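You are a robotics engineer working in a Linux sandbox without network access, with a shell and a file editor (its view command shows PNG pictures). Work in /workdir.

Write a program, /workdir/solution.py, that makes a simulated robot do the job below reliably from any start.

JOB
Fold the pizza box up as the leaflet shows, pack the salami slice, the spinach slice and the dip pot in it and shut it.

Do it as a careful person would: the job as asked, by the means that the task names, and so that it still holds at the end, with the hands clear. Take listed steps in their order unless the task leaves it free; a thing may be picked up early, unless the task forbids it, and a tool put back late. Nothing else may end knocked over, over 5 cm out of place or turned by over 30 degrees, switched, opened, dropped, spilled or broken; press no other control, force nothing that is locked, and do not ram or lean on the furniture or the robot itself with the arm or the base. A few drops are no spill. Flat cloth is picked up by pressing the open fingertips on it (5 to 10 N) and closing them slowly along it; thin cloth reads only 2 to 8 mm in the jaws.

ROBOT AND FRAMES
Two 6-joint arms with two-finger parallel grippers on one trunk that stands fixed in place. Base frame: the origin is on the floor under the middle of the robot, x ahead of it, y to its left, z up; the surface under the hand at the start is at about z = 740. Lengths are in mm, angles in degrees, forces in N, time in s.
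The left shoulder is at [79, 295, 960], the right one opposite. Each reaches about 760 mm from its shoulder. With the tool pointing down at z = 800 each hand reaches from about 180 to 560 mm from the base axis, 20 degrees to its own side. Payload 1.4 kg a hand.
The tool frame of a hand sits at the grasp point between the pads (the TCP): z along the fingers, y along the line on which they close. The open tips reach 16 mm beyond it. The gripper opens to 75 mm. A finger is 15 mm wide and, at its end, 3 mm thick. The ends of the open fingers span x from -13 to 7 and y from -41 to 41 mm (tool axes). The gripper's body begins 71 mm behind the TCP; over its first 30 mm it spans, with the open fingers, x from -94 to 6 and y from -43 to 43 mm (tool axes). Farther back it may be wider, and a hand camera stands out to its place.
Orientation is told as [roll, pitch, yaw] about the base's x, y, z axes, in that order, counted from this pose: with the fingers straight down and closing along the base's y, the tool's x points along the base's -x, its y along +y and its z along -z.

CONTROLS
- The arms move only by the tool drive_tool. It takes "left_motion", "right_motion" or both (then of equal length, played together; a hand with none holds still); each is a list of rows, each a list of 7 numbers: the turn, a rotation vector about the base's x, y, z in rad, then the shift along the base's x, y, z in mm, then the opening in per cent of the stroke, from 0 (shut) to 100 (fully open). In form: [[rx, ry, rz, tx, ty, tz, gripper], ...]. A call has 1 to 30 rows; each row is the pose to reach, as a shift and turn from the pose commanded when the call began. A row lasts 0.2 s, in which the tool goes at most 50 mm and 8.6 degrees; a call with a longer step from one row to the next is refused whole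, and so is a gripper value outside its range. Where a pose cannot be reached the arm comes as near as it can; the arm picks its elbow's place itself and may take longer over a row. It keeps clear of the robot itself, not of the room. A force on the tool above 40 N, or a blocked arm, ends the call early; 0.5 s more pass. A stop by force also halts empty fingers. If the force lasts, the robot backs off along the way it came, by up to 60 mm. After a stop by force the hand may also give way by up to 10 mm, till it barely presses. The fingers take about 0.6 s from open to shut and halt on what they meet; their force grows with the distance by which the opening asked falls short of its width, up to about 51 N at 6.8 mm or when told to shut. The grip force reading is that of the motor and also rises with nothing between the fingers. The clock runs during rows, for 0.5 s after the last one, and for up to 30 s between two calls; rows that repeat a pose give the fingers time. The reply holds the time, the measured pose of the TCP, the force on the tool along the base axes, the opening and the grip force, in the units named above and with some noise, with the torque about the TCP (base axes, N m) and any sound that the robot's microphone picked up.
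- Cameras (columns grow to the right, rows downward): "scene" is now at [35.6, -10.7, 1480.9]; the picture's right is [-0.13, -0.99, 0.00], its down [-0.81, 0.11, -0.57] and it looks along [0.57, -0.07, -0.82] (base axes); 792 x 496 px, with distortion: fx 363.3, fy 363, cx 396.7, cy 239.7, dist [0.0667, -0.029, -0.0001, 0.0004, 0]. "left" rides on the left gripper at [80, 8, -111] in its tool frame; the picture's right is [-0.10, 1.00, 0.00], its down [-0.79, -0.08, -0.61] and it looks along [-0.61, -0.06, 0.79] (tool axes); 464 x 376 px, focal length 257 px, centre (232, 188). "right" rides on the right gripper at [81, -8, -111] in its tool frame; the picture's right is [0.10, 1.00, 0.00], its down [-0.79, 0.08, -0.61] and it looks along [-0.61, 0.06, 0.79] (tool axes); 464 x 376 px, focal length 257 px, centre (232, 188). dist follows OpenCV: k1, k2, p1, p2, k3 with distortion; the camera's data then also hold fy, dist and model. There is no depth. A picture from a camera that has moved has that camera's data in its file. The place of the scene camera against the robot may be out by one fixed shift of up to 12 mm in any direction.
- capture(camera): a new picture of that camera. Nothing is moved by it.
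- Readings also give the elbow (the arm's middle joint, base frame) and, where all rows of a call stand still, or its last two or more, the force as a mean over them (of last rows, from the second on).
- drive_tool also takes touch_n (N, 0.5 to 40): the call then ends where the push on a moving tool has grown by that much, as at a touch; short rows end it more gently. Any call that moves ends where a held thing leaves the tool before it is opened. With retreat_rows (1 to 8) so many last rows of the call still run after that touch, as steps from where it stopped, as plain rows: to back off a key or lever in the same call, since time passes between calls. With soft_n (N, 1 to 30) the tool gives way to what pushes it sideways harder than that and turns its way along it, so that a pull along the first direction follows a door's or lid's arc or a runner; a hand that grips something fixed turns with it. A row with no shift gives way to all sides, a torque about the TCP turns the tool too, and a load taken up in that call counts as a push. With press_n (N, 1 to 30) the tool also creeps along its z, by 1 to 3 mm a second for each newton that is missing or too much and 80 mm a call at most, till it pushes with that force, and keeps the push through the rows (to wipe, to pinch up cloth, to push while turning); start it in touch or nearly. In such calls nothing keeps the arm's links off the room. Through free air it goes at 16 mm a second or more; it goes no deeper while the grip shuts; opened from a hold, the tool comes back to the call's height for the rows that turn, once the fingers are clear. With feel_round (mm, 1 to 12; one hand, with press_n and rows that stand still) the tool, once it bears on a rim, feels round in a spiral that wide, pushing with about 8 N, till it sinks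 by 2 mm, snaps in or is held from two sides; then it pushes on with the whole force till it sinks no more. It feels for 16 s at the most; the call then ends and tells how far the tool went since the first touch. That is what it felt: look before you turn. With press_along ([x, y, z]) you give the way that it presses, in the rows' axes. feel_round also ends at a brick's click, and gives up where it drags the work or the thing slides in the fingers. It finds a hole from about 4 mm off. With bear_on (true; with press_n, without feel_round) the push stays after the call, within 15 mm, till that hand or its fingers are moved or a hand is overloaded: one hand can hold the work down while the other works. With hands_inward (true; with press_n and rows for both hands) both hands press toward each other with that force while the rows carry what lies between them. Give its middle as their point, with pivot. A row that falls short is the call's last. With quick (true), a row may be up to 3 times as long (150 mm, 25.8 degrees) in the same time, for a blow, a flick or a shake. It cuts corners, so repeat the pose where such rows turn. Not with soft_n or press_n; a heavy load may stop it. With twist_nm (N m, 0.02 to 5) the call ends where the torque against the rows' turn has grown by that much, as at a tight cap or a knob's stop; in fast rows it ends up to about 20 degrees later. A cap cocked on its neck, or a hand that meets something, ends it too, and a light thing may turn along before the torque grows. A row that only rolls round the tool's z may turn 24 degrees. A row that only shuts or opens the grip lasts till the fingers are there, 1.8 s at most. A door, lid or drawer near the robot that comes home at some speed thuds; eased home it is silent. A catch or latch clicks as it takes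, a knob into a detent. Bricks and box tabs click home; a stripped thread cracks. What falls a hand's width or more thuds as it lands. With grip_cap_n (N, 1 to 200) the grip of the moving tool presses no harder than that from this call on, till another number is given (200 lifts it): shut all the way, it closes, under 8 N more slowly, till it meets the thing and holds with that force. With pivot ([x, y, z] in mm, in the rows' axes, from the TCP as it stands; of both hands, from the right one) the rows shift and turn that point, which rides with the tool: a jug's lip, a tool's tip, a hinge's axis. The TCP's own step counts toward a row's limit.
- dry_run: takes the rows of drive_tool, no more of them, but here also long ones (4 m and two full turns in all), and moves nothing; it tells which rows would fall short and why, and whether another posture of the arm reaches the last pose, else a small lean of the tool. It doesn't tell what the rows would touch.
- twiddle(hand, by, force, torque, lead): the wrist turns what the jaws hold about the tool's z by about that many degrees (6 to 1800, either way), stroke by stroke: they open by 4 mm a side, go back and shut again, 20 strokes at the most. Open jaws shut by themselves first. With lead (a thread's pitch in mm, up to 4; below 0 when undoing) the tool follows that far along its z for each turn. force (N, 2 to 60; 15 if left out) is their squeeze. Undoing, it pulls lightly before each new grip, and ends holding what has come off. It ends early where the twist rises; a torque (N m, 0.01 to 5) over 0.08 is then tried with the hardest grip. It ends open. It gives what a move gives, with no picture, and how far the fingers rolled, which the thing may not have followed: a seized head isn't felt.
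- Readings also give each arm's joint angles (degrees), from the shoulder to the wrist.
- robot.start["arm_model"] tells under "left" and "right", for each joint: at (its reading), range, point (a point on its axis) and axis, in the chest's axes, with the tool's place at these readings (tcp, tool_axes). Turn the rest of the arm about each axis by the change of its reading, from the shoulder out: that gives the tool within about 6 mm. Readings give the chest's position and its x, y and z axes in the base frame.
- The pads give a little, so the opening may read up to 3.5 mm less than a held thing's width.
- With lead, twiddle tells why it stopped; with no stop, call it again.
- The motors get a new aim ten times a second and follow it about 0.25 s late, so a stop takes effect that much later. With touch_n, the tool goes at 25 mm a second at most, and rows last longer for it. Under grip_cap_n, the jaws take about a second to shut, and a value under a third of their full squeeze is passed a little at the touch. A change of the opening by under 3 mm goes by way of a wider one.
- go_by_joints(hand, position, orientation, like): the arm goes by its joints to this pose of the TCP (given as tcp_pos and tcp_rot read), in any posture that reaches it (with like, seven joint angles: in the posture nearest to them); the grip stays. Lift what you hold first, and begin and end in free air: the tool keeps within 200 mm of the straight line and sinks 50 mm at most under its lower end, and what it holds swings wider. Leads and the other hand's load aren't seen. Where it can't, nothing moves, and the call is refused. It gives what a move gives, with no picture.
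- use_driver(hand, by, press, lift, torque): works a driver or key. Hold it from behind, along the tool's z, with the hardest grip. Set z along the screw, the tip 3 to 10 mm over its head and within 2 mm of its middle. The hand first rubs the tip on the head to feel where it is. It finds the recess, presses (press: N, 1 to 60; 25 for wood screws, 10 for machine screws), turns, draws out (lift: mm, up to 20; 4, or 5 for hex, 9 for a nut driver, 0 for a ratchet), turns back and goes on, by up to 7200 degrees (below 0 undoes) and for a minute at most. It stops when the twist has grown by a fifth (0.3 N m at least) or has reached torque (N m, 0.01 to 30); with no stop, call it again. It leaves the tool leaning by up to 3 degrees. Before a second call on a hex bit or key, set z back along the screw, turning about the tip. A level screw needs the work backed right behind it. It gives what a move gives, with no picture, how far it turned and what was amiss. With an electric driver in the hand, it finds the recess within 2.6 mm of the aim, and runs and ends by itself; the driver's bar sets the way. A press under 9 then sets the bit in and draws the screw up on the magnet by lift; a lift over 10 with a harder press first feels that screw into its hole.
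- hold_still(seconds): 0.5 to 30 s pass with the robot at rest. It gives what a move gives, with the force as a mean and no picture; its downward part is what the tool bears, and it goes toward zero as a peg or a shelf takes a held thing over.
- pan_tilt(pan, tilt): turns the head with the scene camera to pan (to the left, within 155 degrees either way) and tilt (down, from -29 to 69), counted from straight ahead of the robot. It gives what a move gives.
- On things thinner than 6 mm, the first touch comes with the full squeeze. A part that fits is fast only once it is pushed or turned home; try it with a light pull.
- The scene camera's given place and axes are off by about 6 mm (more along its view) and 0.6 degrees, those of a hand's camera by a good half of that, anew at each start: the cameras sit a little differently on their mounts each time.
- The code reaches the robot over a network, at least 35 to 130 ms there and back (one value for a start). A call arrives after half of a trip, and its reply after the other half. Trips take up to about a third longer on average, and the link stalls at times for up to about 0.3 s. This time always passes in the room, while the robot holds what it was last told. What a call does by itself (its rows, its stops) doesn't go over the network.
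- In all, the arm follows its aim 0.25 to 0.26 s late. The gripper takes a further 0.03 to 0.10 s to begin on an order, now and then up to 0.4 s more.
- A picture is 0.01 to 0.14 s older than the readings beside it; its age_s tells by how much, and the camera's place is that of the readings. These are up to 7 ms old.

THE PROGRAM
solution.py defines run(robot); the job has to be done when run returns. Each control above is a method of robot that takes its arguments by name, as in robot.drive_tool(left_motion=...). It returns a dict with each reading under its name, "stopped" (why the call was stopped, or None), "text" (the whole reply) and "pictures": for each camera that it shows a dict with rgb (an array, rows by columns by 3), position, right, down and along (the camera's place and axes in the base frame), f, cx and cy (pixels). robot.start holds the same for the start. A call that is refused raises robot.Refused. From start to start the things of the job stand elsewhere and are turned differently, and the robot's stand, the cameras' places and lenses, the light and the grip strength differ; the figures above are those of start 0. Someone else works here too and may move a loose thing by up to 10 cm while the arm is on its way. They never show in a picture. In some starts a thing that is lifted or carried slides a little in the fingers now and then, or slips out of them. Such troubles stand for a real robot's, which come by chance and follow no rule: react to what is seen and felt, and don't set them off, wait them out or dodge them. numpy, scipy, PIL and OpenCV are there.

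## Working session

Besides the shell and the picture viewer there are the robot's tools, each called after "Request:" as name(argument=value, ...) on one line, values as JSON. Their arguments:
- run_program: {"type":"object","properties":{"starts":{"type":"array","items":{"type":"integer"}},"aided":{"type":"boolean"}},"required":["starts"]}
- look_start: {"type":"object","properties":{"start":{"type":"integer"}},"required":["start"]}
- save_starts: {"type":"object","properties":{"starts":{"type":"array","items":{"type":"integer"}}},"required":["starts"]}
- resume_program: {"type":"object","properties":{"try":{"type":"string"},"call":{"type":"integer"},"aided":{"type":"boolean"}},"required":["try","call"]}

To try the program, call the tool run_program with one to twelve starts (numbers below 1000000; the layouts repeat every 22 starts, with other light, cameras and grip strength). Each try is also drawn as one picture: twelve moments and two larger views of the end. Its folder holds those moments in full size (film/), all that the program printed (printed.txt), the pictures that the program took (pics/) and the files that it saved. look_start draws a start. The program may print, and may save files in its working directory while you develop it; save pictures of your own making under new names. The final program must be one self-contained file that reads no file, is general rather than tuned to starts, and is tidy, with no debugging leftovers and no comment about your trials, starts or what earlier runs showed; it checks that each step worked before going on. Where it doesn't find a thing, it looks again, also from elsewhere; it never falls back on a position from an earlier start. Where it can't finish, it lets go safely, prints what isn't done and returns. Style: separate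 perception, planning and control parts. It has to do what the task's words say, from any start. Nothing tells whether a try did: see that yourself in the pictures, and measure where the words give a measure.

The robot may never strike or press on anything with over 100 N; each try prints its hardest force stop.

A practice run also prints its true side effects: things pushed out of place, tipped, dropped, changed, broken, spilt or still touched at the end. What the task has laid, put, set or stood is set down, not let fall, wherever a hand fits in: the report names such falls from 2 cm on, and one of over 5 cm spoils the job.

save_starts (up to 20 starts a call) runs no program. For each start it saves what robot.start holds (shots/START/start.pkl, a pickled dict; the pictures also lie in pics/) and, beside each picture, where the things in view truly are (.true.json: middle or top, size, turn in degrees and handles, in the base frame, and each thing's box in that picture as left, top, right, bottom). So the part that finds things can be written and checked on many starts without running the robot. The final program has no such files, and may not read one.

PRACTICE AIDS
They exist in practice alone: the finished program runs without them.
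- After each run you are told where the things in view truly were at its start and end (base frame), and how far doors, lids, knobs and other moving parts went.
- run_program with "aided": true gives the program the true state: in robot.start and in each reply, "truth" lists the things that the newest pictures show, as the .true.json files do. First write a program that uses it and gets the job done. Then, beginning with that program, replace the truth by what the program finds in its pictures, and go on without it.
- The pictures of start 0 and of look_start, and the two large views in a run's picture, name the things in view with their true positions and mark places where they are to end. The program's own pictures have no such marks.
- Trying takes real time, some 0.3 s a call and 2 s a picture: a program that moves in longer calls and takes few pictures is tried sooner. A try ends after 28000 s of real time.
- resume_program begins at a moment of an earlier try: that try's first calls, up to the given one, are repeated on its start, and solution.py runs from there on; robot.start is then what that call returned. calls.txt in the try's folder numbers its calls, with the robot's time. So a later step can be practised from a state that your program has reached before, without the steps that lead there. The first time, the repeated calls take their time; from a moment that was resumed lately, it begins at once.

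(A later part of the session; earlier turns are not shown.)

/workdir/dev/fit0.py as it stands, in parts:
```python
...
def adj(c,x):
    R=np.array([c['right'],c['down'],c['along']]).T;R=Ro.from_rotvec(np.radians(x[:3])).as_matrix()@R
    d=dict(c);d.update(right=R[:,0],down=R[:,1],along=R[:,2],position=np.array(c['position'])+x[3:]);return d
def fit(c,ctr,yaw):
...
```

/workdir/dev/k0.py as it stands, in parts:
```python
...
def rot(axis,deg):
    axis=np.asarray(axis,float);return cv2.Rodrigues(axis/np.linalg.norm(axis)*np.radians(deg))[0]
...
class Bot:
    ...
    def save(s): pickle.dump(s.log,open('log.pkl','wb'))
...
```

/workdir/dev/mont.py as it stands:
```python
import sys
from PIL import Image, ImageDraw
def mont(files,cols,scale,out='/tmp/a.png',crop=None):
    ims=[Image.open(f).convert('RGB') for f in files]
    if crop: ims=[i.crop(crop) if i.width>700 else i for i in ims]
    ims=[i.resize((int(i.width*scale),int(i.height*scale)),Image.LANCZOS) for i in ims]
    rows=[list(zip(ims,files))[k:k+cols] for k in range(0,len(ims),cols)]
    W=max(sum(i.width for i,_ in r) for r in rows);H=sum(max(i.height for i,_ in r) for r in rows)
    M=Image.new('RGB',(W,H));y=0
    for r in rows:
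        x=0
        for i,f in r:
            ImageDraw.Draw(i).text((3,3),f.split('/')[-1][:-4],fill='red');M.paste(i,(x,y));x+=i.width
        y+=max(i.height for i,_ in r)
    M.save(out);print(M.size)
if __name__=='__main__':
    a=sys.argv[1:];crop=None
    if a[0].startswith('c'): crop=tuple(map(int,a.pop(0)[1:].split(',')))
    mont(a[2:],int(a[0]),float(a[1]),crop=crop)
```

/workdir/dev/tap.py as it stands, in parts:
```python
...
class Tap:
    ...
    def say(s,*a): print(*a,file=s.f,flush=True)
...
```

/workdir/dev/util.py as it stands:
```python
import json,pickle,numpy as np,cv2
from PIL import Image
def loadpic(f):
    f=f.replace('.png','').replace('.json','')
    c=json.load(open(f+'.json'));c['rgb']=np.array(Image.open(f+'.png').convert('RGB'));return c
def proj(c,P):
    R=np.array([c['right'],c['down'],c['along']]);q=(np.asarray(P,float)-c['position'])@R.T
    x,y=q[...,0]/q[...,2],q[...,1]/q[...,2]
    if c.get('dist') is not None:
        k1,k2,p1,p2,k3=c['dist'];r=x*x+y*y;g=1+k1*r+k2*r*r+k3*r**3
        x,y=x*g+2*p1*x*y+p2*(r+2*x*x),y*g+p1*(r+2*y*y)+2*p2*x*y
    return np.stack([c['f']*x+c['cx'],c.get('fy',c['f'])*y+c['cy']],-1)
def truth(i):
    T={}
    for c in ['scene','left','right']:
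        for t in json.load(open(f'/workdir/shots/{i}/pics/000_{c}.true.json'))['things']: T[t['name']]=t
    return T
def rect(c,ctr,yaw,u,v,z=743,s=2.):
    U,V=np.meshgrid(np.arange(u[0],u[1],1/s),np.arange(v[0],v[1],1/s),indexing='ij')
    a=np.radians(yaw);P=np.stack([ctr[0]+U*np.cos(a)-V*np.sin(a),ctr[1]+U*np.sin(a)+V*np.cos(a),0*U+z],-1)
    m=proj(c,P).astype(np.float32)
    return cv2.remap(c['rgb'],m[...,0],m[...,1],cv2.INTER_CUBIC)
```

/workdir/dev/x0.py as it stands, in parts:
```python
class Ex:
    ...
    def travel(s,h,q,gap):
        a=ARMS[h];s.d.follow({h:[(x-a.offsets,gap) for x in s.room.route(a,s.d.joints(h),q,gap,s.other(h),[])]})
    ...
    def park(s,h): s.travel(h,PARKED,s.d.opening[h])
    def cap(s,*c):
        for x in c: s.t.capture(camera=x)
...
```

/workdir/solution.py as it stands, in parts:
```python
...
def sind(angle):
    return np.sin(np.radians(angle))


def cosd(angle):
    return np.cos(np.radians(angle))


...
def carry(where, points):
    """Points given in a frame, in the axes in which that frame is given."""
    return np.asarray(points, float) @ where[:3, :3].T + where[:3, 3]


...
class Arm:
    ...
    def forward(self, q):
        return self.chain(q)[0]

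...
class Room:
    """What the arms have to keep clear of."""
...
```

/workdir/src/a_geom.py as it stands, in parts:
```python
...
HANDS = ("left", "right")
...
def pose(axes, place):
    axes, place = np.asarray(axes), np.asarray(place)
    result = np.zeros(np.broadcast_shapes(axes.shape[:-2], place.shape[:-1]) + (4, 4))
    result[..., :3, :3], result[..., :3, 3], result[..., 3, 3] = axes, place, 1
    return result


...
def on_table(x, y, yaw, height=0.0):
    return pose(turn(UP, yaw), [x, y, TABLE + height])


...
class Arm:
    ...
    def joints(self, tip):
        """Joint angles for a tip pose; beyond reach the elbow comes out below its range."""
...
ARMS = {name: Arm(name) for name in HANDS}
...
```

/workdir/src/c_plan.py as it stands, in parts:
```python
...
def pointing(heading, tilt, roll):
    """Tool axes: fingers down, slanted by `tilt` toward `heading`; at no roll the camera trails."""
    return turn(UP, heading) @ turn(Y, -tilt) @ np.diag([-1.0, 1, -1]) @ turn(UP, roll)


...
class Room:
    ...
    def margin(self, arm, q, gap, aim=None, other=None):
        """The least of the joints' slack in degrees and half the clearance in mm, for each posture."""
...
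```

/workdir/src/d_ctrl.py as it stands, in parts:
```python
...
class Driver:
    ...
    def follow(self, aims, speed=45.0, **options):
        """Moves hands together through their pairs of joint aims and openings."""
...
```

```bash
cd /workdir; cat > dev/x5.py <<'E'
SURVEY = {
    "left": [((300, 120, 1030), -40, 0, 0), ((340, 150, 1030), -40, 0, -85), ((330, 100, 1030), -40, 0, 80), ((430, 0, 1020), -40, 15, 0)],
    "right": [((270, 0, 1030), 50, 0, 0), ((340, 60, 1040), 45, 22, 0), ((380, 20, 1020), 45, 10, -75), ((470, -150, 1020), 20, 10, 0)],
}
def main(t):
    e=Ex(t);d=e.d;e.room.leaflet=on_table(360,360,-45);D=[]
    for a in ARMS.values(): a.offsets=np.zeros(6)
    e.park('right')
    for h in HANDS:
        for p,*o in SURVEY[h]:
            q=ARMS[h].joints(pose(pointing(*o),p));t.say('m',q.round(),e.room.margin(ARMS[h],q,75).round());q0=d.joints(h);e.travel(h,q,75);e.cap(h);D.append((h,q0,q,d.joints(h)))
        e.park(h)
    pickle.dump(D,open('track.pkl','wb'));e.cap('scene')
    try: t.pan_tilt(pan=-150,tilt=-20)
    except t.Refused as x: t.say('refused',x)
    d.follow({h:[(np.array([-a,-20,100,70-a/2,90,0.]),75) for a in range(0,121,8)] for h in HANDS})
E
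dev/mk x0 x5; for i in 2 3 9; do python3 dev/mock.py $i; done 2>&1 | sort | uniq -c
```

```text
      3  m [ 20.  52.  11. 106.  90.   0.] -18.0
      3  m [ 39.  54.   7. 104.  90.  -1.] -16.0
      3  m [ 44.  18.  68.  94.  90. -76.] -6.0
      3  m [ 51.  43.  32.  95.  91. -69.] -7.0
      3  m [ 54.  40.  34. 106.  90.   4.] -18.0
      3  m [21. 16. 71. 93. 90. 66.] -5.0
      3  m [53. 38. 36. 85. 93.  7.] 3.0
      3  mock done
      3 10 UNREACHABLE left -7.39515157708054
      2 11 UNREACHABLE right -18.021171351604835
      1 11 UNREACHABLE right -18.021171351604863
      1 13 UNREACHABLE right -12.649563281201708
      1 13 UNREACHABLE right -12.649563281201722
      1 13 UNREACHABLE right -12.649563281201864
      2 15 UNREACHABLE right -7.161793386220296
      1 15 UNREACHABLE right -7.1617933862203245
      1 17 UNREACHABLE right -16.902313414854035
      2 17 UNREACHABLE right -16.902313414864892
      1 19 UNREACHABLE right -12.053370952644656
      1 19 UNREACHABLE right -12.053370952645139
      1 19 UNREACHABLE right -12.053370952645338
      2 2 UNREACHABLE left -5.748423459172486
      1 2 UNREACHABLE left -5.748423459172514
      1 4 UNREACHABLE left -5.6822026540284725
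      2 4 UNREACHABLE left -5.682202654028487
      3 6 UNREACHABLE left -5.742470724943871
      2 8 UNREACHABLE left -14.574494356899905
      1 8 UNREACHABLE left -14.574494356900345
      3 <string>:585: UserWarning: Gimbal lock detected. Setting third angle to zero since it is not possible to uniquely determine all angles.
      3 m [37. 18. 68. 94. 90. -3.] -6.0
```

```bash
cd /workdir; cat > /tmp/s.py <<'E'
import runpy,numpy as np
g=runpy.run_path('/workdir/solution.py');globals().update(g)
r=Room();r.leaflet=on_table(355,355,-45)
S={'left':[(40,0,82,82,90,0),(40,18,72,82,70,-90),(50,18,72,82,105,85),(48,32,46,80,90,0)],'right':[(48,8,78,82,90,0),(48,25,48,80,90,0),(42,32,56,82,85,-70),(18,25,60,80,90,0)]}
for h in HANDS:
    for q in S[h]:
        q=np.array(q,float);T=ARMS[h].forward(q);c=carry(T,[80,0,-127]);hit=lambda a:(lambda d:(c+d*(740-c[2])/d[2])[:2].round())(T[:3,:3]@[-sind(a),0,cosd(a)])
        print(h,q,int(r.margin(ARMS[h],q,75)),T[:3,3].round(),c.round(),hit(2),hit(33))
E
python3 /tmp/s.py
```

```text
left [40.  0. 82. 82. 90.  0.] 6 [ 277.  118. 1059.] [ 191.  190. 1159.] [295. 103.] [ 560. -120.]
left [ 40.  18.  72.  82.  70. -90.] 6 [ 340.   38. 1013.] [ 406.  137. 1104.] [350. -10.] [ 132. -270.]
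left [ 50.  18.  72.  82. 105.  85.] 6 [ 308.   13. 1012.] [ 210.  -42. 1112.] [332.  -9.] [582. 167.]
left [48. 32. 46. 80. 90.  0.] 8 [ 356.  -29. 1039.] [ 275.   62. 1127.] [390. -66.] [ 645. -349.]
right [48.  8. 78. 82. 90.  0.] 6 [ 266.  -72. 1038.] [ 196. -149. 1146.] [263. -74.] [467. 152.]
right [48. 25. 48. 80. 90.  0.] 8 [ 345.   16. 1080.] [ 259.  -80. 1157.] [413.  92.] [741. 457.]
right [ 42.  32.  56.  82.  85. -70.] 6 [399. -29. 994.] [ 421. -125. 1108.] [442. -45.] [346. 194.]
right [18. 25. 60. 80. 90.  0.] 8 [ 435. -178. 1021.] [ 330. -212. 1123.] [ 442. -176.] [735. -81.]
```

```bash
cd /workdir; python3 - <<'E'
import re
p='dev/x5.py';s=open(p).read()
s='''SURVEY={'left':[(40,-5,90,83,90,0),(28,14,76,82,97,-90),(42,14,76,82,97,85),(48,28,52,80,90,0)],'right':[(55,12,75,82,90,0),(48,25,48,80,90,0),(42,32,53,82,85,-70),(20,22,64,80,90,0)]}
'''+s[s.index('def main'):]
s=s.replace("for p,*o in SURVEY[h]:","for q in SURVEY[h]:").replace("ARMS[h].joints(pose(pointing(*o),p))","np.array(q,float)")
open(p,'w').write(s)
E
dev/mk x0 x5; for i in $(seq 0 21); do python3 -W ignore dev/mock.py $i; done 2>&1 | sort | uniq -c
```

```text
     22  m [ 28.  14.  76.  82.  97. -90.] 6.0
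     22  m [ 42.  32.  53.  82.  85. -70.] 6.0
     22  m [20. 22. 64. 80. 90.  0.] 8.0
     22  m [42. 14. 76. 82. 97. 85.] 6.0
     22  m [48. 25. 48. 80. 90.  0.] 8.0
     22  m [48. 28. 52. 80. 90.  0.] 8.0
     22  m [55. 12. 75. 82. 90.  0.] 6.0
     22  mock done
     22 m [40. -5. 90. 83. 90.  0.] 5.0
```

Request:
run_program(starts=[0,1,2,3,4,5,6,7,8,9,10], aided=true)

```text
start 0: the program ran to its end; ended at 44 s after 23 calls; force stops 0; side effects: none; picture: runs/050_start0/film.png
truly, at the start (base frame, mm): pizza box middle [328.0, 199.0, 741.0], turned 45.0 degrees; salami slice middle [583.0, -88.0, 760.0], turned -50.0 degrees; pizza box inside top [327.0, 200.0, 743.0], turned 45.0 degrees; spinach slice middle [655.0, -33.0, 760.0], turned -56.0 degrees; dip pot middle [722.0, 24.0, 762.0], turned -43.0 degrees; pizza box right side middle [411.0, 281.0, 741.0], turned to 0.0 degrees (shut 90.0, open 0.0); pizza box back wall middle [243.0, 285.0, 741.0], turned to -0.0 degrees (shut 90.0, open 0.0); pizza box left side middle [246.0, 117.0, 741.0], turned to 0.0 degrees (shut 90.0, open 0.0); pizza box front wall middle [414.0, 113.0, 741.0], turned to -0.0 degrees (shut 90.0, open 0.0); pizza box right back ear middle [325.0, 367.0, 741.0], turned to 0.0 degrees (shut 90.0, open 0.0); pizza box left front ear middle [333.0, 31.0, 741.0], turned to -0.0 degrees (shut 90.0, open 0.0); pizza box left back ear middle [161.0, 203.0, 741.0], turned to 0.0 degrees (shut 90.0, open 0.0); pizza box wall top middle [434.0, 94.0, 741.0], turned to -0.0 degrees (shut 90.0, open 0.0); pizza box right front ear middle [497.0, 194.0, 741.0], turned to -0.0 degrees (shut 90.0, open 0.0); pizza box inner wall middle [453.0, 74.0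, 741.0], turned to 0.0 degrees (shut 90.0, open 0.0); pizza box leaflet middle [551.0, 371.0, 873.0], turned -45.0 degrees
truly, at the end (base frame, mm): salami slice middle [583.0, -88.0, 760.0], turned -50.0 degrees; spinach slice middle [655.0, -33.0, 760.0], turned -56.0 degrees; dip pot middle [722.0, 24.0, 762.0], turned -43.0 degrees
truly, parts that move: pizza box right side turns from 90 (shut) to 0 (open) degrees: 0 at the start, 0 to 0 on the way, 0 at the end; pizza box back wall turns from 90 (shut) to 0 (open) degrees: -0 at the start, -0 to -0 on the way, -0 at the end; pizza box left side turns from 90 (shut) to 0 (open) degrees: 0 at the start, 0 to 0 on the way, 0 at the end; pizza box front wall turns from 90 (shut) to 0 (open) degrees: -0 at the start, -0 to -0 on the way, -0 at the end; pizza box right back ear turns from 90 (shut) to 0 (open) degrees: 0 at the start, 0 to 0 on the way, 0 at the end; pizza box left front ear turns from 90 (shut) to 0 (open) degrees: -0 at the start, -0 to -0 on the way, -0 at the end; pizza box left back ear turns from 90 (shut) to 0 (open) degrees: 0 at the start, 0 to 0 on the way, 0 at the end; pizza box wall top turns from 90 (shut) to 0 (open) degrees: -0 at the start, -0 to -0 on the way, -0 at the end

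start 1: the program ran to its end; ended at 42 s after 23 calls; force stops 0; side effects: none; picture: runs/050_start1/film.png
truly, at the start (base frame, mm): pizza box middle [401.0, 229.0, 741.0], turned 56.0 degrees; salami slice middle [579.0, -32.0, 760.0], turned -115.0 degrees; pizza box inside top [399.0, 230.0, 743.0], turned 56.0 degrees; spinach slice middle [659.0, -73.0, 760.0], turned -121.0 degrees; dip pot middle [739.0, -110.0, 762.0], turned -108.0 degrees; pizza box left side middle [335.0, 133.0, 741.0], turned to 0.0 degrees (shut 90.0, open 0.0); pizza box left back ear middle [235.0, 202.0, 741.0], turned to 0.0 degrees (shut 90.0, open 0.0); pizza box back wall middle [301.0, 298.0, 741.0], turned to -0.0 degrees (shut 90.0, open 0.0); pizza box left front ear middle [436.0, 64.0, 741.0], turned to -0.0 degrees (shut 90.0, open 0.0); pizza box left lid wing middle [142.0, 278.0, 741.0], turned to 0.0 degrees (shut 90.0, open 0.0); pizza box front wall middle [501.0, 161.0, 741.0], turned to -0.0 degrees (shut 90.0, open 0.0); pizza box lid middle [205.0, 363.0, 741.0], turned to 0.0 degrees (shut 90.0, open 0.0); pizza box wall top middle [524.0, 145.0, 741.0], turned to -0.0 degrees (shut 90.0, open 0.0); pizza box right side middle [466.0, 325.0, 741.0], turned to 0.0 degrees (shut 90.0, open 0.0); pizza box right back ear middle [367.0, 393.0, 741.0], turned to 0.0 degrees (shut 90.0, open 0.0); pizza box inner wall middle [546.0, 129.0, 741.0], turned to 0.0 degrees (shut 90.0, open 0.0)
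truly, at the end (base frame, mm): salami slice middle [579.0, -32.0, 760.0], turned -115.0 degrees; spinach slice middle [659.0, -73.0, 760.0], turned -121.0 degrees; dip pot middle [739.0, -110.0, 762.0], turned -108.0 degrees
truly, parts that move: pizza box left side turns from 90 (shut) to 0 (open) degrees: 0 at the start, 0 to 0 on the way, 0 at the end; pizza box left back ear turns from 90 (shut) to 0 (open) degrees: 0 at the start, 0 to 0 on the way, 0 at the end; pizza box back wall turns from 90 (shut) to 0 (open) degrees: -0 at the start, -0 to -0 on the way, -0 at the end; pizza box left front ear turns from 90 (shut) to 0 (open) degrees: -0 at the start, -0 to -0 on the way, -0 at the end; pizza box left lid wing turns from 90 (shut) to 0 (open) degrees: 0 at the start, 0 to 0 on the way, 0 at the end; pizza box front wall turns from 90 (shut) to 0 (open) degrees: -0 at the start, -0 to -0 on the way, -0 at the end; pizza box lid turns from 90 (shut) to 0 (open) degrees: 0 at the start, 0 to 0 on the way, 0 at the end; pizza box wall top turns from 90 (shut) to 0 (open) degrees: -0 at the start, -0 to -0 on the way, -0 at the end

start 2: the program ran to its end; ended at 41 s after 23 calls; force stops 0; side effects: none; picture: runs/050_start2/film.png
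truly, at the start (base frame, mm): pizza box middle [393.0, 113.0, 741.0], turned 47.0 degrees; salami slice middle [577.0, -106.0, 760.0], turned -117.0 degrees; pizza box inside top [391.0, 114.0, 743.0], turned 47.0 degrees; spinach slice middle [655.0, -151.0, 760.0], turned -123.0 degrees; dip pot middle [734.0, -191.0, 762.0], turned -110.0 degrees; pizza box left front ear middle [402.0, -56.0, 741.0], turned to -0.0 degrees (shut 90.0, open 0.0); pizza box left back ear middle [225.0, 111.0, 741.0], turned to 0.0 degrees (shut 90.0, open 0.0); pizza box left side middle [313.0, 28.0, 741.0], turned to 0.0 degrees (shut 90.0, open 0.0); pizza box back wall middle [304.0, 196.0, 741.0], turned to -0.0 degrees (shut 90.0, open 0.0); pizza box left lid wing middle [144.0, 200.0, 741.0], turned to 0.0 degrees (shut 90.0, open 0.0); pizza box inner wall middle [521.0, -8.0, 741.0], turned to 0.0 degrees (shut 90.0, open 0.0); pizza box wall top middle [501.0, 10.0, 741.0], turned to -0.0 degrees (shut 90.0, open 0.0); pizza box front wall middle [481.0, 30.0, 741.0], turned to -0.0 degrees (shut 90.0, open 0.0); pizza box lid middle [220.0, 275.0, 741.0], turned to 0.0 degrees (shut 90.0, open 0.0); pizza box right back ear middle [384.0, 280.0, 741.0], turned to 0.0 degrees (shut 90.0, open 0.0); pizza box right side middle [472.0, 197.0, 741.0], turned to 0.0 degrees (shut 90.0, open 0.0)
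truly, at the end (base frame, mm): pizza box middle [393.0, 113.0, 741.0], turned 47.0 degrees; salami slice middle [577.0, -106.0, 760.0], turned -117.0 degrees; pizza box inside top [391.0, 114.0, 743.0], turned 47.0 degrees; spinach slice middle [655.0, -151.0, 760.0], turned -123.0 degrees; dip pot middle [734.0, -191.0, 762.0], turned -110.0 degrees
truly, parts that move: pizza box left front ear turns from 90 (shut) to 0 (open) degrees: -0 at the start, -0 to -0 on the way, -0 at the end; pizza box left back ear turns from 90 (shut) to 0 (open) degrees: 0 at the start, 0 to 0 on the way, 0 at the end; pizza box left side turns from 90 (shut) to 0 (open) degrees: 0 at the start, 0 to 0 on the way, 0 at the end; pizza box back wall turns from 90 (shut) to 0 (open) degrees: -0 at the start, -0 to -0 on the way, -0 at the end; pizza box left lid wing turns from 90 (shut) to 0 (open) degrees: 0 at the start, 0 to 0 on the way, 0 at the end; pizza box inner wall turns from 90 (shut) to 0 (open) degrees: 0 at the start, 0 to 0 on the way, 0 at the end; pizza box wall top turns from 90 (shut) to 0 (open) degrees: -0 at the start, -0 to -0 on the way, -0 at the end; pizza box front wall turns from 90 (shut) to 0 (open) degrees: -0 at the start, -0 to -0 on the way, -0 at the end

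start 3: the program ran to its end; ended at 42 s after 23 calls; force stops 0; side effects: none; picture: runs/050_start3/film.png
truly, at the start (base frame, mm): pizza box middle [352.0, 240.0, 741.0], turned 75.0 degrees; salami slice middle [653.0, 136.0, 760.0], turned 174.0 degrees; pizza box inside top [350.0, 241.0, 743.0], turned 75.0 degrees; spinach slice middle [639.0, 47.0, 760.0], turned 168.0 degrees; dip pot middle [631.0, -41.0, 762.0], turned -179.0 degrees; pizza box back wall middle [235.0, 271.0, 741.0], turned to -0.0 degrees (shut 90.0, open 0.0); pizza box left side middle [322.0, 128.0, 741.0], turned to 0.0 degrees (shut 90.0, open 0.0); pizza box right side middle [382.0, 352.0, 741.0], turned to 0.0 degrees (shut 90.0, open 0.0); pizza box left back ear middle [205.0, 159.0, 741.0], turned to 0.0 degrees (shut 90.0, open 0.0); pizza box right back ear middle [265.0, 383.0, 741.0], turned to 0.0 degrees (shut 90.0, open 0.0); pizza box front wall middle [469.0, 209.0, 741.0], turned to -0.0 degrees (shut 90.0, open 0.0); pizza box lid middle [123.0, 301.0, 741.0], turned to 0.0 degrees (shut 90.0, open 0.0); pizza box wall top middle [496.0, 202.0, 741.0], turned to -0.0 degrees (shut 90.0, open 0.0); pizza box left front ear middle [440.0, 96.0, 741.0], turned to -0.0 degrees (shut 90.0, open 0.0); pizza box right front ear middle [500.0, 321.0, 741.0], turned to -0.0 degrees (shut 90.0, open 0.0); pizza box inner wall middle [523.0, 195.0, 741.0], turned to 0.0 degrees (shut 90.0, open 0.0)
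truly, at the end (base frame, mm): salami slice middle [653.0, 136.0, 760.0], turned 174.0 degrees; spinach slice middle [639.0, 47.0, 760.0], turned 168.0 degrees; dip pot middle [631.0, -41.0, 762.0], turned -179.0 degrees
truly, parts that move: pizza box back wall turns from 90 (shut) to 0 (open) degrees: -0 at the start, -0 to -0 on the way, -0 at the end; pizza box left side turns from 90 (shut) to 0 (open) degrees: 0 at the start, 0 to 0 on the way, 0 at the end; pizza box right side turns from 90 (shut) to 0 (open) degrees: 0 at the start, 0 to 0 on the way, 0 at the end; pizza box left back ear turns from 90 (shut) to 0 (open) degrees: 0 at the start, 0 to 0 on the way, 0 at the end; pizza box right back ear turns from 90 (shut) to 0 (open) degrees: 0 at the start, 0 to 0 on the way, 0 at the end; pizza box front wall turns from 90 (shut) to 0 (open) degrees: -0 at the start, -0 to -0 on the way, -0 at the end; pizza box lid turns from 90 (shut) to 0 (open) degrees: 0 at the start, 0 to 0 on the way, 0 at the end; pizza box wall top turns from 90 (shut) to 0 (open) degrees: -0 at the start, -0 to -0 on the way, -0 at the end

start 4: the program ran to its end; ended at 43 s after 23 calls; force stops 0; side effects: none; picture: runs/050_start4/film.png
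truly, at the start (base frame, mm): pizza box middle [282.0, 148.0, 741.0], turned 56.0 degrees; salami slice middle [652.0, -135.0, 760.0], turned 66.0 degrees; pizza box inside top [281.0, 149.0, 743.0], turned 56.0 degrees; spinach slice middle [572.0, -94.0, 760.0], turned 60.0 degrees; dip pot middle [491.0, -59.0, 762.0], turned 73.0 degrees; pizza box right side middle [347.0, 245.0, 741.0], turned to 0.0 degrees (shut 90.0, open 0.0); pizza box right front ear middle [448.0, 176.0, 741.0], turned to -0.0 degrees (shut 90.0, open 0.0); pizza box front wall middle [383.0, 81.0, 741.0], turned to -0.0 degrees (shut 90.0, open 0.0); pizza box left front ear middle [319.0, -17.0, 741.0], turned to -0.0 degrees (shut 90.0, open 0.0); pizza box right back ear middle [246.0, 312.0, 741.0], turned to 0.0 degrees (shut 90.0, open 0.0); pizza box wall top middle [406.0, 65.0, 741.0], turned to -0.0 degrees (shut 90.0, open 0.0); pizza box leaflet middle [475.0, 394.0, 873.0], turned -42.0 degrees; pizza box back wall middle [181.0, 216.0, 741.0], turned to -0.0 degrees (shut 90.0, open 0.0); pizza box inner wall middle [429.0, 50.0, 741.0], turned to 0.0 degrees (shut 90.0, open 0.0); pizza box left side middle [217.0, 52.0, 741.0], turned to 0.0 degrees (shut 90.0, open 0.0); dark wooden board middle [574.0, -96.0, 745.0], turned 63.0 degrees
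truly, at the end (base frame, mm): salami slice middle [652.0, -135.0, 760.0], turned 66.0 degrees; spinach slice middle [572.0, -94.0, 760.0], turned 60.0 degrees; dip pot middle [491.0, -59.0, 762.0], turned 73.0 degrees
truly, parts that move: pizza box right side turns from 90 (shut) to 0 (open) degrees: 0 at the start, 0 to 0 on the way, 0 at the end; pizza box right front ear turns from 90 (shut) to 0 (open) degrees: -0 at the start, -0 to -0 on the way, -0 at the end; pizza box front wall turns from 90 (shut) to 0 (open) degrees: -0 at the start, -0 to -0 on the way, -0 at the end; pizza box left front ear turns from 90 (shut) to 0 (open) degrees: -0 at the start, -0 to -0 on the way, -0 at the end; pizza box right back ear turns from 90 (shut) to 0 (open) degrees: 0 at the start, 0 to 0 on the way, 0 at the end; pizza box wall top turns from 90 (shut) to 0 (open) degrees: -0 at the start, -0 to -0 on the way, -0 at the end; pizza box back wall turns from 90 (shut) to 0 (open) degrees: -0 at the start, -0 to -0 on the way, -0 at the end; pizza box inner wall turns from 90 (shut) to 0 (open) degrees: 0 at the start, 0 to 0 on the way, 0 at the end

start 5: the program ran to its end; ended at 39 s after 23 calls; force stops 0; side effects: none; picture: runs/050_start5/film.png
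truly, at the start (base frame, mm): pizza box middle [345.0, 177.0, 741.0], turned 41.0 degrees; salami slice middle [637.0, -143.0, 760.0], turned 32.0 degrees; pizza box inside top [344.0, 178.0, 743.0], turned 41.0 degrees; spinach slice middle [593.0, -65.0, 760.0], turned 26.0 degrees; dip pot middle [545.0, 9.0, 762.0], turned 39.0 degrees; pizza box back wall middle [265.0, 268.0, 741.0], turned to -0.0 degrees (shut 90.0, open 0.0); pizza box right side middle [433.0, 254.0, 741.0], turned to 0.0 degrees (shut 90.0, open 0.0); pizza box left front ear middle [339.0, 9.0, 741.0], turned to -0.0 degrees (shut 90.0, open 0.0); pizza box left side middle [258.0, 100.0, 741.0], turned to 0.0 degrees (shut 90.0, open 0.0); pizza box right back ear middle [353.0, 344.0, 741.0], turned to 0.0 degrees (shut 90.0, open 0.0); pizza box front wall middle [426.0, 86.0, 741.0], turned to -0.0 degrees (shut 90.0, open 0.0); pizza box left back ear middle [179.0, 191.0, 741.0], turned to 0.0 degrees (shut 90.0, open 0.0); pizza box wall top middle [444.0, 65.0, 741.0], turned to -0.0 degrees (shut 90.0, open 0.0); pizza box right front ear middle [513.0, 162.0, 741.0], turned to -0.0 degrees (shut 90.0, open 0.0); pizza box inner wall middle [462.0, 45.0, 741.0], turned to 0.0 degrees (shut 90.0, open 0.0); pizza box lid middle [188.0, 355.0, 741.0], turned to 0.0 degrees (shut 90.0, open 0.0)
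truly, at the end (base frame, mm): pizza box middle [345.0, 177.0, 741.0], turned 41.0 degrees; salami slice middle [637.0, -143.0, 760.0], turned 32.0 degrees; pizza box inside top [344.0, 178.0, 743.0], turned 41.0 degrees; spinach slice middle [593.0, -65.0, 760.0], turned 26.0 degrees; dip pot middle [545.0, 9.0, 762.0], turned 39.0 degrees
truly, parts that move: pizza box back wall turns from 90 (shut) to 0 (open) degrees: -0 at the start, -0 to -0 on the way, -0 at the end; pizza box right side turns from 90 (shut) to 0 (open) degrees: 0 at the start, 0 to 0 on the way, 0 at the end; pizza box left front ear turns from 90 (shut) to 0 (open) degrees: -0 at the start, -0 to -0 on the way, -0 at the end; pizza box left side turns from 90 (shut) to 0 (open) degrees: 0 at the start, 0 to 0 on the way, 0 at the end; pizza box right back ear turns from 90 (shut) to 0 (open) degrees: 0 at the start, 0 to 0 on the way, 0 at the end; pizza box front wall turns from 90 (shut) to 0 (open) degrees: -0 at the start, -0 to -0 on the way, -0 at the end; pizza box left back ear turns from 90 (shut) to 0 (open) degrees: 0 at the start, 0 to 0 on the way, 0 at the end; pizza box wall top turns from 90 (shut) to 0 (open) degrees: -0 at the start, -0 to -0 on the way, -0 at the end

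start 6: the program ran to its end; ended at 41 s after 23 calls; force stops 0; side effects: none; picture: runs/050_start6/film.png
truly, at the start (base frame, mm): pizza box middle [380.0, 190.0, 741.0], turned 80.0 degrees; salami slice middle [590.0, -153.0, 760.0], turned -20.0 degrees; pizza box inside top [378.0, 190.0, 743.0], turned 80.0 degrees; spinach slice middle [626.0, -70.0, 760.0], turned -26.0 degrees; dip pot middle [657.0, 13.0, 762.0], turned -13.0 degrees; pizza box left side middle [358.0, 76.0, 741.0], turned to 0.0 degrees (shut 90.0, open 0.0); pizza box left back ear middle [240.0, 98.0, 741.0], turned to 0.0 degrees (shut 90.0, open 0.0); pizza box back wall middle [260.0, 212.0, 741.0], turned to -0.0 degrees (shut 90.0, open 0.0); pizza box left front ear middle [479.0, 54.0, 741.0], turned to -0.0 degrees (shut 90.0, open 0.0); pizza box left lid wing middle [124.0, 129.0, 741.0], turned to 0.0 degrees (shut 90.0, open 0.0); pizza box front wall middle [499.0, 168.0, 741.0], turned to -0.0 degrees (shut 90.0, open 0.0); pizza box lid middle [146.0, 233.0, 741.0], turned to 0.0 degrees (shut 90.0, open 0.0); pizza box right side middle [401.0, 304.0, 741.0], turned to 0.0 degrees (shut 90.0, open 0.0); pizza box right back ear middle [282.0, 326.0, 741.0], turned to 0.0 degrees (shut 90.0, open 0.0); pizza box wall top middle [526.0, 163.0, 741.0], turned to -0.0 degrees (shut 90.0, open 0.0); pizza box inner wall middle [553.0, 158.0, 741.0], turned to 0.0 degrees (shut 90.0, open 0.0)
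truly, at the end (base frame, mm): pizza box middle [380.0, 190.0, 741.0], turned 80.0 degrees; salami slice middle [590.0, -153.0, 760.0], turned -20.0 degrees; pizza box inside top [378.0, 190.0, 743.0], turned 80.0 degrees; spinach slice middle [626.0, -70.0, 760.0], turned -26.0 degrees; dip pot middle [657.0, 13.0, 762.0], turned -13.0 degrees
truly, parts that move: pizza box left side turns from 90 (shut) to 0 (open) degrees: 0 at the start, 0 to 0 on the way, 0 at the end; pizza box left back ear turns from 90 (shut) to 0 (open) degrees: 0 at the start, 0 to 0 on the way, 0 at the end; pizza box back wall turns from 90 (shut) to 0 (open) degrees: -0 at the start, -0 to -0 on the way, -0 at the end; pizza box left front ear turns from 90 (shut) to 0 (open) degrees: -0 at the start, -0 to -0 on the way, -0 at the end; pizza box left lid wing turns from 90 (shut) to 0 (open) degrees: 0 at the start, 0 to 0 on the way, 0 at the end; pizza box front wall turns from 90 (shut) to 0 (open) degrees: -0 at the start, -0 to -0 on the way, -0 at the end; pizza box lid turns from 90 (shut) to 0 (open) degrees: 0 at the start, 0 to 0 on the way, 0 at the end; pizza box right side turns from 90 (shut) to 0 (open) degrees: 0 at the start, 0 to 0 on the way, 0 at the end

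start 7: the program ran to its end; ended at 43 s after 23 calls; force stops 0; side effects: none; picture: runs/050_start7/film.png
truly, at the start (base frame, mm): pizza box middle [326.0, 204.0, 741.0], turned 47.0 degrees; salami slice middle [503.0, -44.0, 760.0], turned -115.0 degrees; pizza box inside top [325.0, 205.0, 743.0], turned 47.0 degrees; spinach slice middle [582.0, -86.0, 760.0], turned -121.0 degrees; dip pot middle [662.0, -124.0, 762.0], turned -108.0 degrees; pizza box right side middle [405.0, 289.0, 741.0], turned to 0.0 degrees (shut 90.0, open 0.0); pizza box right front ear middle [495.0, 206.0, 741.0], turned to -0.0 degrees (shut 90.0, open 0.0); pizza box front wall middle [415.0, 121.0, 741.0], turned to -0.0 degrees (shut 90.0, open 0.0); pizza box right back ear middle [316.0, 371.0, 741.0], turned to 0.0 degrees (shut 90.0, open 0.0); pizza box back wall middle [237.0, 286.0, 741.0], turned to -0.0 degrees (shut 90.0, open 0.0); pizza box wall top middle [436.0, 102.0, 741.0], turned to -0.0 degrees (shut 90.0, open 0.0); pizza box inner wall middle [456.0, 84.0, 741.0], turned to 0.0 degrees (shut 90.0, open 0.0); pizza box left side middle [247.0, 118.0, 741.0], turned to 0.0 degrees (shut 90.0, open 0.0); pizza box leaflet middle [548.0, 453.0, 873.0], turned -49.0 degrees; pizza box left front ear middle [337.0, 35.0, 741.0], turned to -0.0 degrees (shut 90.0, open 0.0); pizza box lid middle [151.0, 364.0, 741.0], turned to 0.0 degrees (shut 90.0, open 0.0)
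truly, at the end (base frame, mm): salami slice middle [503.0, -44.0, 760.0], turned -115.0 degrees; spinach slice middle [582.0, -86.0, 760.0], turned -121.0 degrees; dip pot middle [662.0, -124.0, 762.0], turned -108.0 degrees
truly, parts that move: pizza box right side turns from 90 (shut) to 0 (open) degrees: 0 at the start, 0 to 0 on the way, 0 at the end; pizza box right front ear turns from 90 (shut) to 0 (open) degrees: -0 at the start, -0 to -0 on the way, -0 at the end; pizza box front wall turns from 90 (shut) to 0 (open) degrees: -0 at the start, -0 to -0 on the way, -0 at the end; pizza box right back ear turns from 90 (shut) to 0 (open) degrees: 0 at the start, 0 to 0 on the way, 0 at the end; pizza box back wall turns from 90 (shut) to 0 (open) degrees: -0 at the start, -0 to -0 on the way, -0 at the end; pizza box wall top turns from 90 (shut) to 0 (open) degrees: -0 at the start, -0 to -0 on the way, -0 at the end; pizza box inner wall turns from 90 (shut) to 0 (open) degrees: 0 at the start, 0 to 0 on the way, 0 at the end; pizza box left side turns from 90 (shut) to 0 (open) degrees: 0 at the start, 0 to 0 on the way, 0 at the end

start 8: the program ran to its end; ended at 44 s after 23 calls; force stops 0; side effects: none; picture: runs/050_start8/film.png
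truly, at the start (base frame, mm): pizza box middle [391.0, 165.0, 741.0], turned 40.0 degrees; salami slice middle [681.0, -9.0, 760.0], turned 133.0 degrees; pizza box inside top [389.0, 166.0, 743.0], turned 40.0 degrees; spinach slice middle [612.0, -67.0, 760.0], turned 127.0 degrees; dip pot middle [547.0, -127.0, 762.0], turned 140.0 degrees; pizza box left front ear middle [381.0, -3.0, 741.0], turned to -0.0 degrees (shut 90.0, open 0.0); pizza box left side middle [302.0, 90.0, 741.0], turned to 0.0 degrees (shut 90.0, open 0.0); pizza box left back ear middle [224.0, 182.0, 741.0], turned to 0.0 degrees (shut 90.0, open 0.0); pizza box inner wall middle [505.0, 30.0, 741.0], turned to 0.0 degrees (shut 90.0, open 0.0); pizza box back wall middle [312.0, 258.0, 741.0], turned to -0.0 degrees (shut 90.0, open 0.0); pizza box wall top middle [487.0, 51.0, 741.0], turned to -0.0 degrees (shut 90.0, open 0.0); pizza box front wall middle [469.0, 72.0, 741.0], turned to -0.0 degrees (shut 90.0, open 0.0); dark wooden board middle [614.0, -65.0, 745.0], turned 130.0 degrees; pizza box left lid wing middle [154.0, 280.0, 741.0], turned to 0.0 degrees (shut 90.0, open 0.0); pizza box lid middle [237.0, 346.0, 741.0], turned to 0.0 degrees (shut 90.0, open 0.0); pizza box right side middle [479.0, 240.0, 741.0], turned to 0.0 degrees (shut 90.0, open 0.0)
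truly, at the end (base frame, mm): salami slice middle [681.0, -9.0, 760.0], turned 133.0 degrees; spinach slice middle [612.0, -67.0, 760.0], turned 127.0 degrees; dip pot middle [547.0, -127.0, 762.0], turned 140.0 degrees
truly, parts that move: pizza box left front ear turns from 90 (shut) to 0 (open) degrees: -0 at the start, -0 to -0 on the way, -0 at the end; pizza box left side turns from 90 (shut) to 0 (open) degrees: 0 at the start, 0 to 0 on the way, 0 at the end; pizza box left back ear turns from 90 (shut) to 0 (open) degrees: 0 at the start, 0 to 0 on the way, 0 at the end; pizza box inner wall turns from 90 (shut) to 0 (open) degrees: 0 at the start, 0 to 0 on the way, 0 at the end; pizza box back wall turns from 90 (shut) to 0 (open) degrees: -0 at the start, -0 to -0 on the way, -0 at the end; pizza box wall top turns from 90 (shut) to 0 (open) degrees: -0 at the start, -0 to -0 on the way, -0 at the end; pizza box front wall turns from 90 (shut) to 0 (open) degrees: -0 at the start, -0 to -0 on the way, -0 at the end; pizza box left lid wing turns from 90 (shut) to 0 (open) degrees: 0 at the start, 0 to 0 on the way, 0 at the end

start 9: the program ran to its end; ended at 39 s after 23 calls; force stops 0; side effects: none; picture: runs/050_start9/film.png
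truly, at the start (base frame, mm): pizza box middle [342.0, 168.0, 741.0], turned 25.0 degrees; salami slice middle [680.0, -197.0, 760.0], turned 70.0 degrees; pizza box inside top [342.0, 170.0, 743.0], turned 25.0 degrees; spinach slice middle [597.0, -162.0, 760.0], turned 64.0 degrees; dip pot middle [514.0, -132.0, 762.0], turned 77.0 degrees; pizza box right side middle [448.0, 217.0, 741.0], turned to 0.0 degrees (shut 90.0, open 0.0); pizza box back wall middle [291.0, 278.0, 741.0], turned to -0.0 degrees (shut 90.0, open 0.0); pizza box right back ear middle [397.0, 327.0, 741.0], turned to 0.0 degrees (shut 90.0, open 0.0); pizza box front wall middle [393.0, 58.0, 741.0], turned to -0.0 degrees (shut 90.0, open 0.0); pizza box right front ear middle [499.0, 106.0, 741.0], turned to -0.0 degrees (shut 90.0, open 0.0); pizza box left side middle [237.0, 119.0, 741.0], turned to 0.0 degrees (shut 90.0, open 0.0); pizza box wall top middle [405.0, 33.0, 741.0], turned to -0.0 degrees (shut 90.0, open 0.0); pizza box inner wall middle [417.0, 8.0, 741.0], turned to 0.0 degrees (shut 90.0, open 0.0); pizza box leaflet middle [589.0, 397.0, 873.0], turned -40.0 degrees; pizza box left front ear middle [289.0, 8.0, 741.0], turned to -0.0 degrees (shut 90.0, open 0.0); pizza box lid middle [242.0, 383.0, 741.0], turned to 0.0 degrees (shut 90.0, open 0.0)
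truly, at the end (base frame, mm): pizza box middle [342.0, 168.0, 741.0], turned 25.0 degrees; salami slice middle [680.0, -197.0, 760.0], turned 70.0 degrees; spinach slice middle [597.0, -162.0, 760.0], turned 64.0 degrees; dip pot middle [514.0, -132.0, 762.0], turned 77.0 degrees
truly, parts that move: pizza box right side turns from 90 (shut) to 0 (open) degrees: 0 at the start, 0 to 0 on the way, 0 at the end; pizza box back wall turns from 90 (shut) to 0 (open) degrees: -0 at the start, -0 to -0 on the way, -0 at the end; pizza box right back ear turns from 90 (shut) to 0 (open) degrees: 0 at the start, 0 to 0 on the way, 0 at the end; pizza box front wall turns from 90 (shut) to 0 (open) degrees: -0 at the start, -0 to -0 on the way, -0 at the end; pizza box right front ear turns from 90 (shut) to 0 (open) degrees: -0 at the start, -0 to -0 on the way, -0 at the end; pizza box left side turns from 90 (shut) to 0 (open) degrees: 0 at the start, 0 to 0 on the way, 0 at the end; pizza box wall top turns from 90 (shut) to 0 (open) degrees: -0 at the start, -0 to -0 on the way, -0 at the end; pizza box inner wall turns from 90 (shut) to 0 (open) degrees: 0 at the start, 0 to 0 on the way, 0 at the end

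start 10: the program ran to its end; ended at 43 s after 23 calls; force stops 0; side effects: none; picture: runs/050_start10/film.png
truly, at the start (base frame, mm): pizza box middle [363.0, 156.0, 741.0], turned 55.0 degrees; salami slice middle [501.0, -143.0, 760.0], turned -49.0 degrees; pizza box inside top [362.0, 157.0, 743.0], turned 55.0 degrees; spinach slice middle [572.0, -88.0, 760.0], turned -55.0 degrees; dip pot middle [638.0, -30.0, 762.0], turned -42.0 degrees; pizza box back wall middle [264.0, 226.0, 741.0], turned to -0.0 degrees (shut 90.0, open 0.0); pizza box right side middle [430.0, 251.0, 741.0], turned to 0.0 degrees (shut 90.0, open 0.0); pizza box right back ear middle [331.0, 321.0, 741.0], turned to 0.0 degrees (shut 90.0, open 0.0); pizza box left side middle [296.0, 61.0, 741.0], turned to 0.0 degrees (shut 90.0, open 0.0); pizza box left front ear middle [396.0, -9.0, 741.0], turned to -0.0 degrees (shut 90.0, open 0.0); pizza box front wall middle [462.0, 86.0, 741.0], turned to -0.0 degrees (shut 90.0, open 0.0); pizza box left back ear middle [197.0, 131.0, 741.0], turned to 0.0 degrees (shut 90.0, open 0.0); pizza box wall top middle [485.0, 70.0, 741.0], turned to -0.0 degrees (shut 90.0, open 0.0); pizza box right front ear middle [530.0, 180.0, 741.0], turned to -0.0 degrees (shut 90.0, open 0.0); pizza box lid middle [169.0, 293.0, 741.0], turned to 0.0 degrees (shut 90.0, open 0.0); pizza box inner wall middle [507.0, 54.0, 741.0], turned to 0.0 degrees (shut 90.0, open 0.0)
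truly, at the end (base frame, mm): salami slice middle [501.0, -143.0, 760.0], turned -49.0 degrees; spinach slice middle [572.0, -88.0, 760.0], turned -55.0 degrees; dip pot middle [638.0, -30.0, 762.0], turned -42.0 degrees
truly, parts that move: pizza box back wall turns from 90 (shut) to 0 (open) degrees: -0 at the start, -0 to -0 on the way, -0 at the end; pizza box right side turns from 90 (shut) to 0 (open) degrees: 0 at the start, 0 to 0 on the way, 0 at the end; pizza box right back ear turns from 90 (shut) to 0 (open) degrees: 0 at the start, 0 to 0 on the way, 0 at the end; pizza box left side turns from 90 (shut) to 0 (open) degrees: 0 at the start, 0 to 0 on the way, 0 at the end; pizza box left front ear turns from 90 (shut) to 0 (open) degrees: -0 at the start, -0 to -0 on the way, -0 at the end; pizza box front wall turns from 90 (shut) to 0 (open) degrees: -0 at the start, -0 to -0 on the way, -0 at the end; pizza box left back ear turns from 90 (shut) to 0 (open) degrees: 0 at the start, 0 to 0 on the way, 0 at the end; pizza box wall top turns from 90 (shut) to 0 (open) degrees: -0 at the start, -0 to -0 on the way, -0 at the end
```

```bash
cd /workdir; python3 - <<'E'
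import pickle,glob,numpy as np
np.set_printoptions(suppress=True,linewidth=200,precision=2)
for h in('left','right'):
    E=[];S=[]
    for i in range(11):
        D=[d for d in pickle.load(open(f'runs/050_start{i}/track.pkl','rb')) if d[0]==h]
        E.append([d[2]-d[3] for d in D]);S.append([np.sign((d[2]-d[1]).round(-0)*(abs(d[2]-d[1])>1.5)) for d in D])
    E=np.array(E);S=np.array(S);print(h)
    for k in range(1,4): print(S[0,k],E[:,k].mean(0),E[:,k].std(0))
E
python3 dev/mont.py 4 0.72 $(ls runs/050_start4/pics/*_{left,right}.png | grep -v 000_ | sort)
```

```text
left
[-1.  1. -1.  0.  1. -1.] [-0.22  0.18 -0.14 -0.08  0.09 -0.28] [0.11 0.19 0.35 0.19 0.09 0.13]
[1. 0. 0. 0. 0. 1.] [ 0.09  0.02 -0.07  0.03 -0.03  0.03] [0.12 0.17 0.24 0.2  0.14 0.08]
[ 1.  1. -1. -1. -1. -1.] [ 0.12  0.3  -0.33  0.09 -0.16 -0.1 ] [0.11 0.2  0.29 0.22 0.12 0.14]
right
[-1.  1. -1. -1.  0.  0.] [-0.02  0.07  0.06 -0.13  0.01  0.01] [0.1  0.47 0.88 0.44 0.14 0.16]
[-1.  1.  1.  1. -1. -1.] [-0.16  0.35 -0.12  0.14 -0.15 -0.21] [0.15 0.26 0.47 0.29 0.15 0.15]
[-1. -1.  1. -1.  1.  1.] [-0.14 -0.28  0.05  0.02  0.12  0.11] [0.11 0.18 0.28 0.17 0.12 0.14]
(1336, 540)
```

View /tmp/a.png

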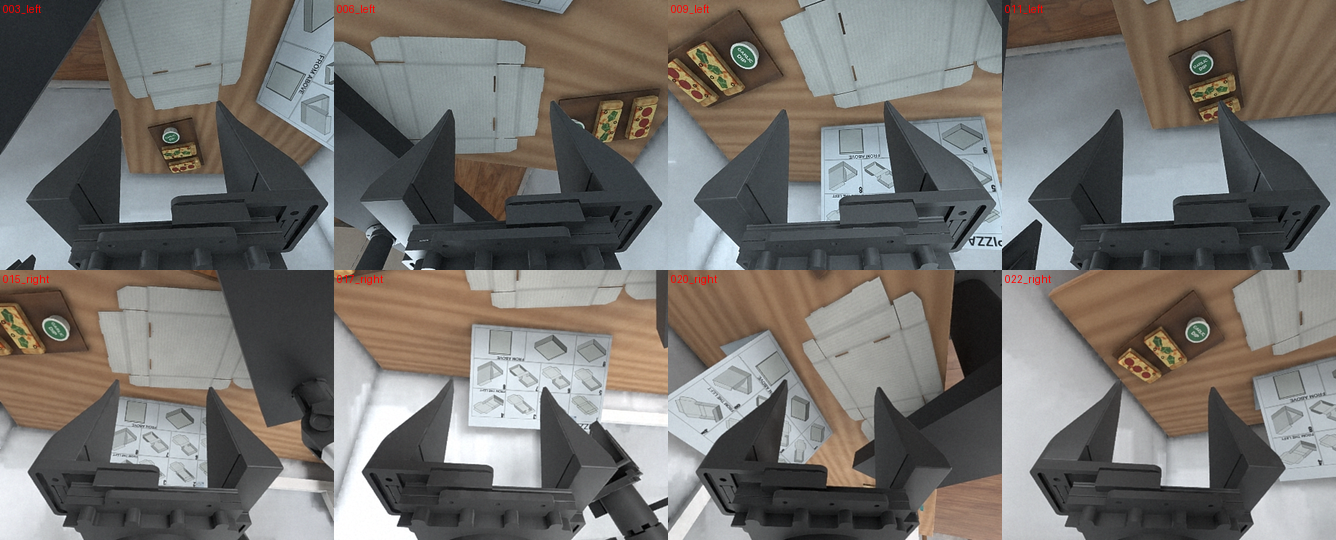

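```bash
cd /workdir/dev; cat > /tmp/s.py <<'E'
import sys;sys.path.insert(0,'/workdir/dev')
import fit0,pickle,numpy as np,glob
from util import *
from k0 import rot
np.set_printoptions(suppress=True,linewidth=200,precision=2)
tiles=[]
for i in range(0,11):
    T=pickle.load(open(f'/workdir/runs/050_start{i}/log.pkl','rb'))[-1]['T'];b=T['pizza box']
    for h,k in(('left',2),('right',0)):
        f=sorted(x for x in glob.glob(f'/workdir/runs/050_start{i}/pics/*_{h}.png') if '000_' not in x)[k];c=loadpic(f)
        x,ok,res,*_=fit0.fit(c,b['centre'],b['yaw']);c2=fit0.adj(c,x);im=c['rgb']
        def col(t,pts,z):
            P=np.c_[np.array(pts),np.zeros(len(pts))]@rot([0,0,1],t['yaw']).T+[*t['centre'][:2],z];p=proj(c2,P).round().astype(int);p=p[(p[:,0]>0)&(p[:,0]<463)&(p[:,1]>0)&(p[:,1]<150)]
            return np.median(im[p[:,1],p[:,0]],0) if len(p) else np.ones(3)
        grip=np.median(im[345:372,150:320].reshape(-1,3),0);card=col(b,[(u,v) for u in range(-80,80,10) for v in range(-80,80,10)],743)
        wood=col(b,[(u,v) for u in(-150,150) for v in range(-150,150,5)],740);board=col(T['dark wooden board'],[(u,v) for u in(-65,65) for v in range(-110,110,5)],750)
        wb=lambda c:(c/card/(c/card)[0])[1:]
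        if i%2==0: print(i,h[0],'grip',grip,wb(grip),'card',card,'wood',wood[0],wb(wood),'board',board[0],wb(board),c.get('dist'),c['f'])
        if h=='left' and i<8: tiles.append(np.hstack([im[135:195,125:185],im[125:185,270:330]]))
A=np.vstack([np.hstack(tiles[:4]),np.hstack(tiles[4:])]);Image.fromarray(A).resize((A.shape[1]*3,A.shape[0]*3),Image.BICUBIC).save('/tmp/a.png')
E
python3 /tmp/s.py
```

```text
0 l grip [70. 72. 71.] [1.01 1.04] card [211. 214. 206.] wood 160.5 [0.77 0.61] board 108.0 [0.7  0.51] None 257.3
0 r grip [72. 74. 72.] [1.   1.03] card [201. 206. 196.] wood 149.0 [0.8  0.66] board 109.0 [0.7 0.5] None 257.3
2 l grip [61. 63. 63.] [1.01 1.04] card [193. 198. 192.] wood 1.0 [0.97 1.01] board 75.0 [0.71 0.55] None 257.3
2 r grip [56. 55. 55.] [0.99 1.05] card [188. 186. 176.] wood 150.0 [0.8  0.64] board 84.0 [0.69 0.53] None 257.3
4 l grip [62. 68. 72.] [1.01 1.07] card [155. 168. 169.] wood 129.0 [0.79 0.64] board 71.0 [0.73 0.58] None 257.3
4 r grip [67. 68. 69.] [1.01 1.06] card [161. 161. 157.] wood 110.5 [0.78 0.62] board 90.0 [0.74 0.59] None 257.3
6 l grip [57. 56. 54.] [0.99 1.03] card [172. 170. 158.] wood 144.0 [0.78 0.62] board 90.0 [0.73 0.58] None 257.3
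6 r grip [74. 77. 77.] [1.01 1.04] card [189.  195.  189.5] wood 153.0 [0.8  0.64] board 102.0 [0.71 0.54] None 257.3
8 l grip [65. 65. 62.] [0.99 1.02] card [192. 193. 180.] wood 155.5 [0.79 0.64] board 92.0 [0.74 0.58] None 257.3
8 r grip [79. 79. 76.] [0.99 1.02] card [193. 194. 182.] wood 149.0 [0.79 0.65] board 91.0 [0.73 0.58] None 257.3
10 l grip [60. 61. 61.] [1.02 1.05] card [196.  195.5 189. ] wood 154.0 [0.79 0.62] board 94.0 [0.74 0.57] None 257.3
10 r grip [54. 53. 52.] [1.   1.03] card [222.5 218.  207.5] wood 176.5 [0.81 0.66] board 105.0 [0.69 0.54] None 257.3
```

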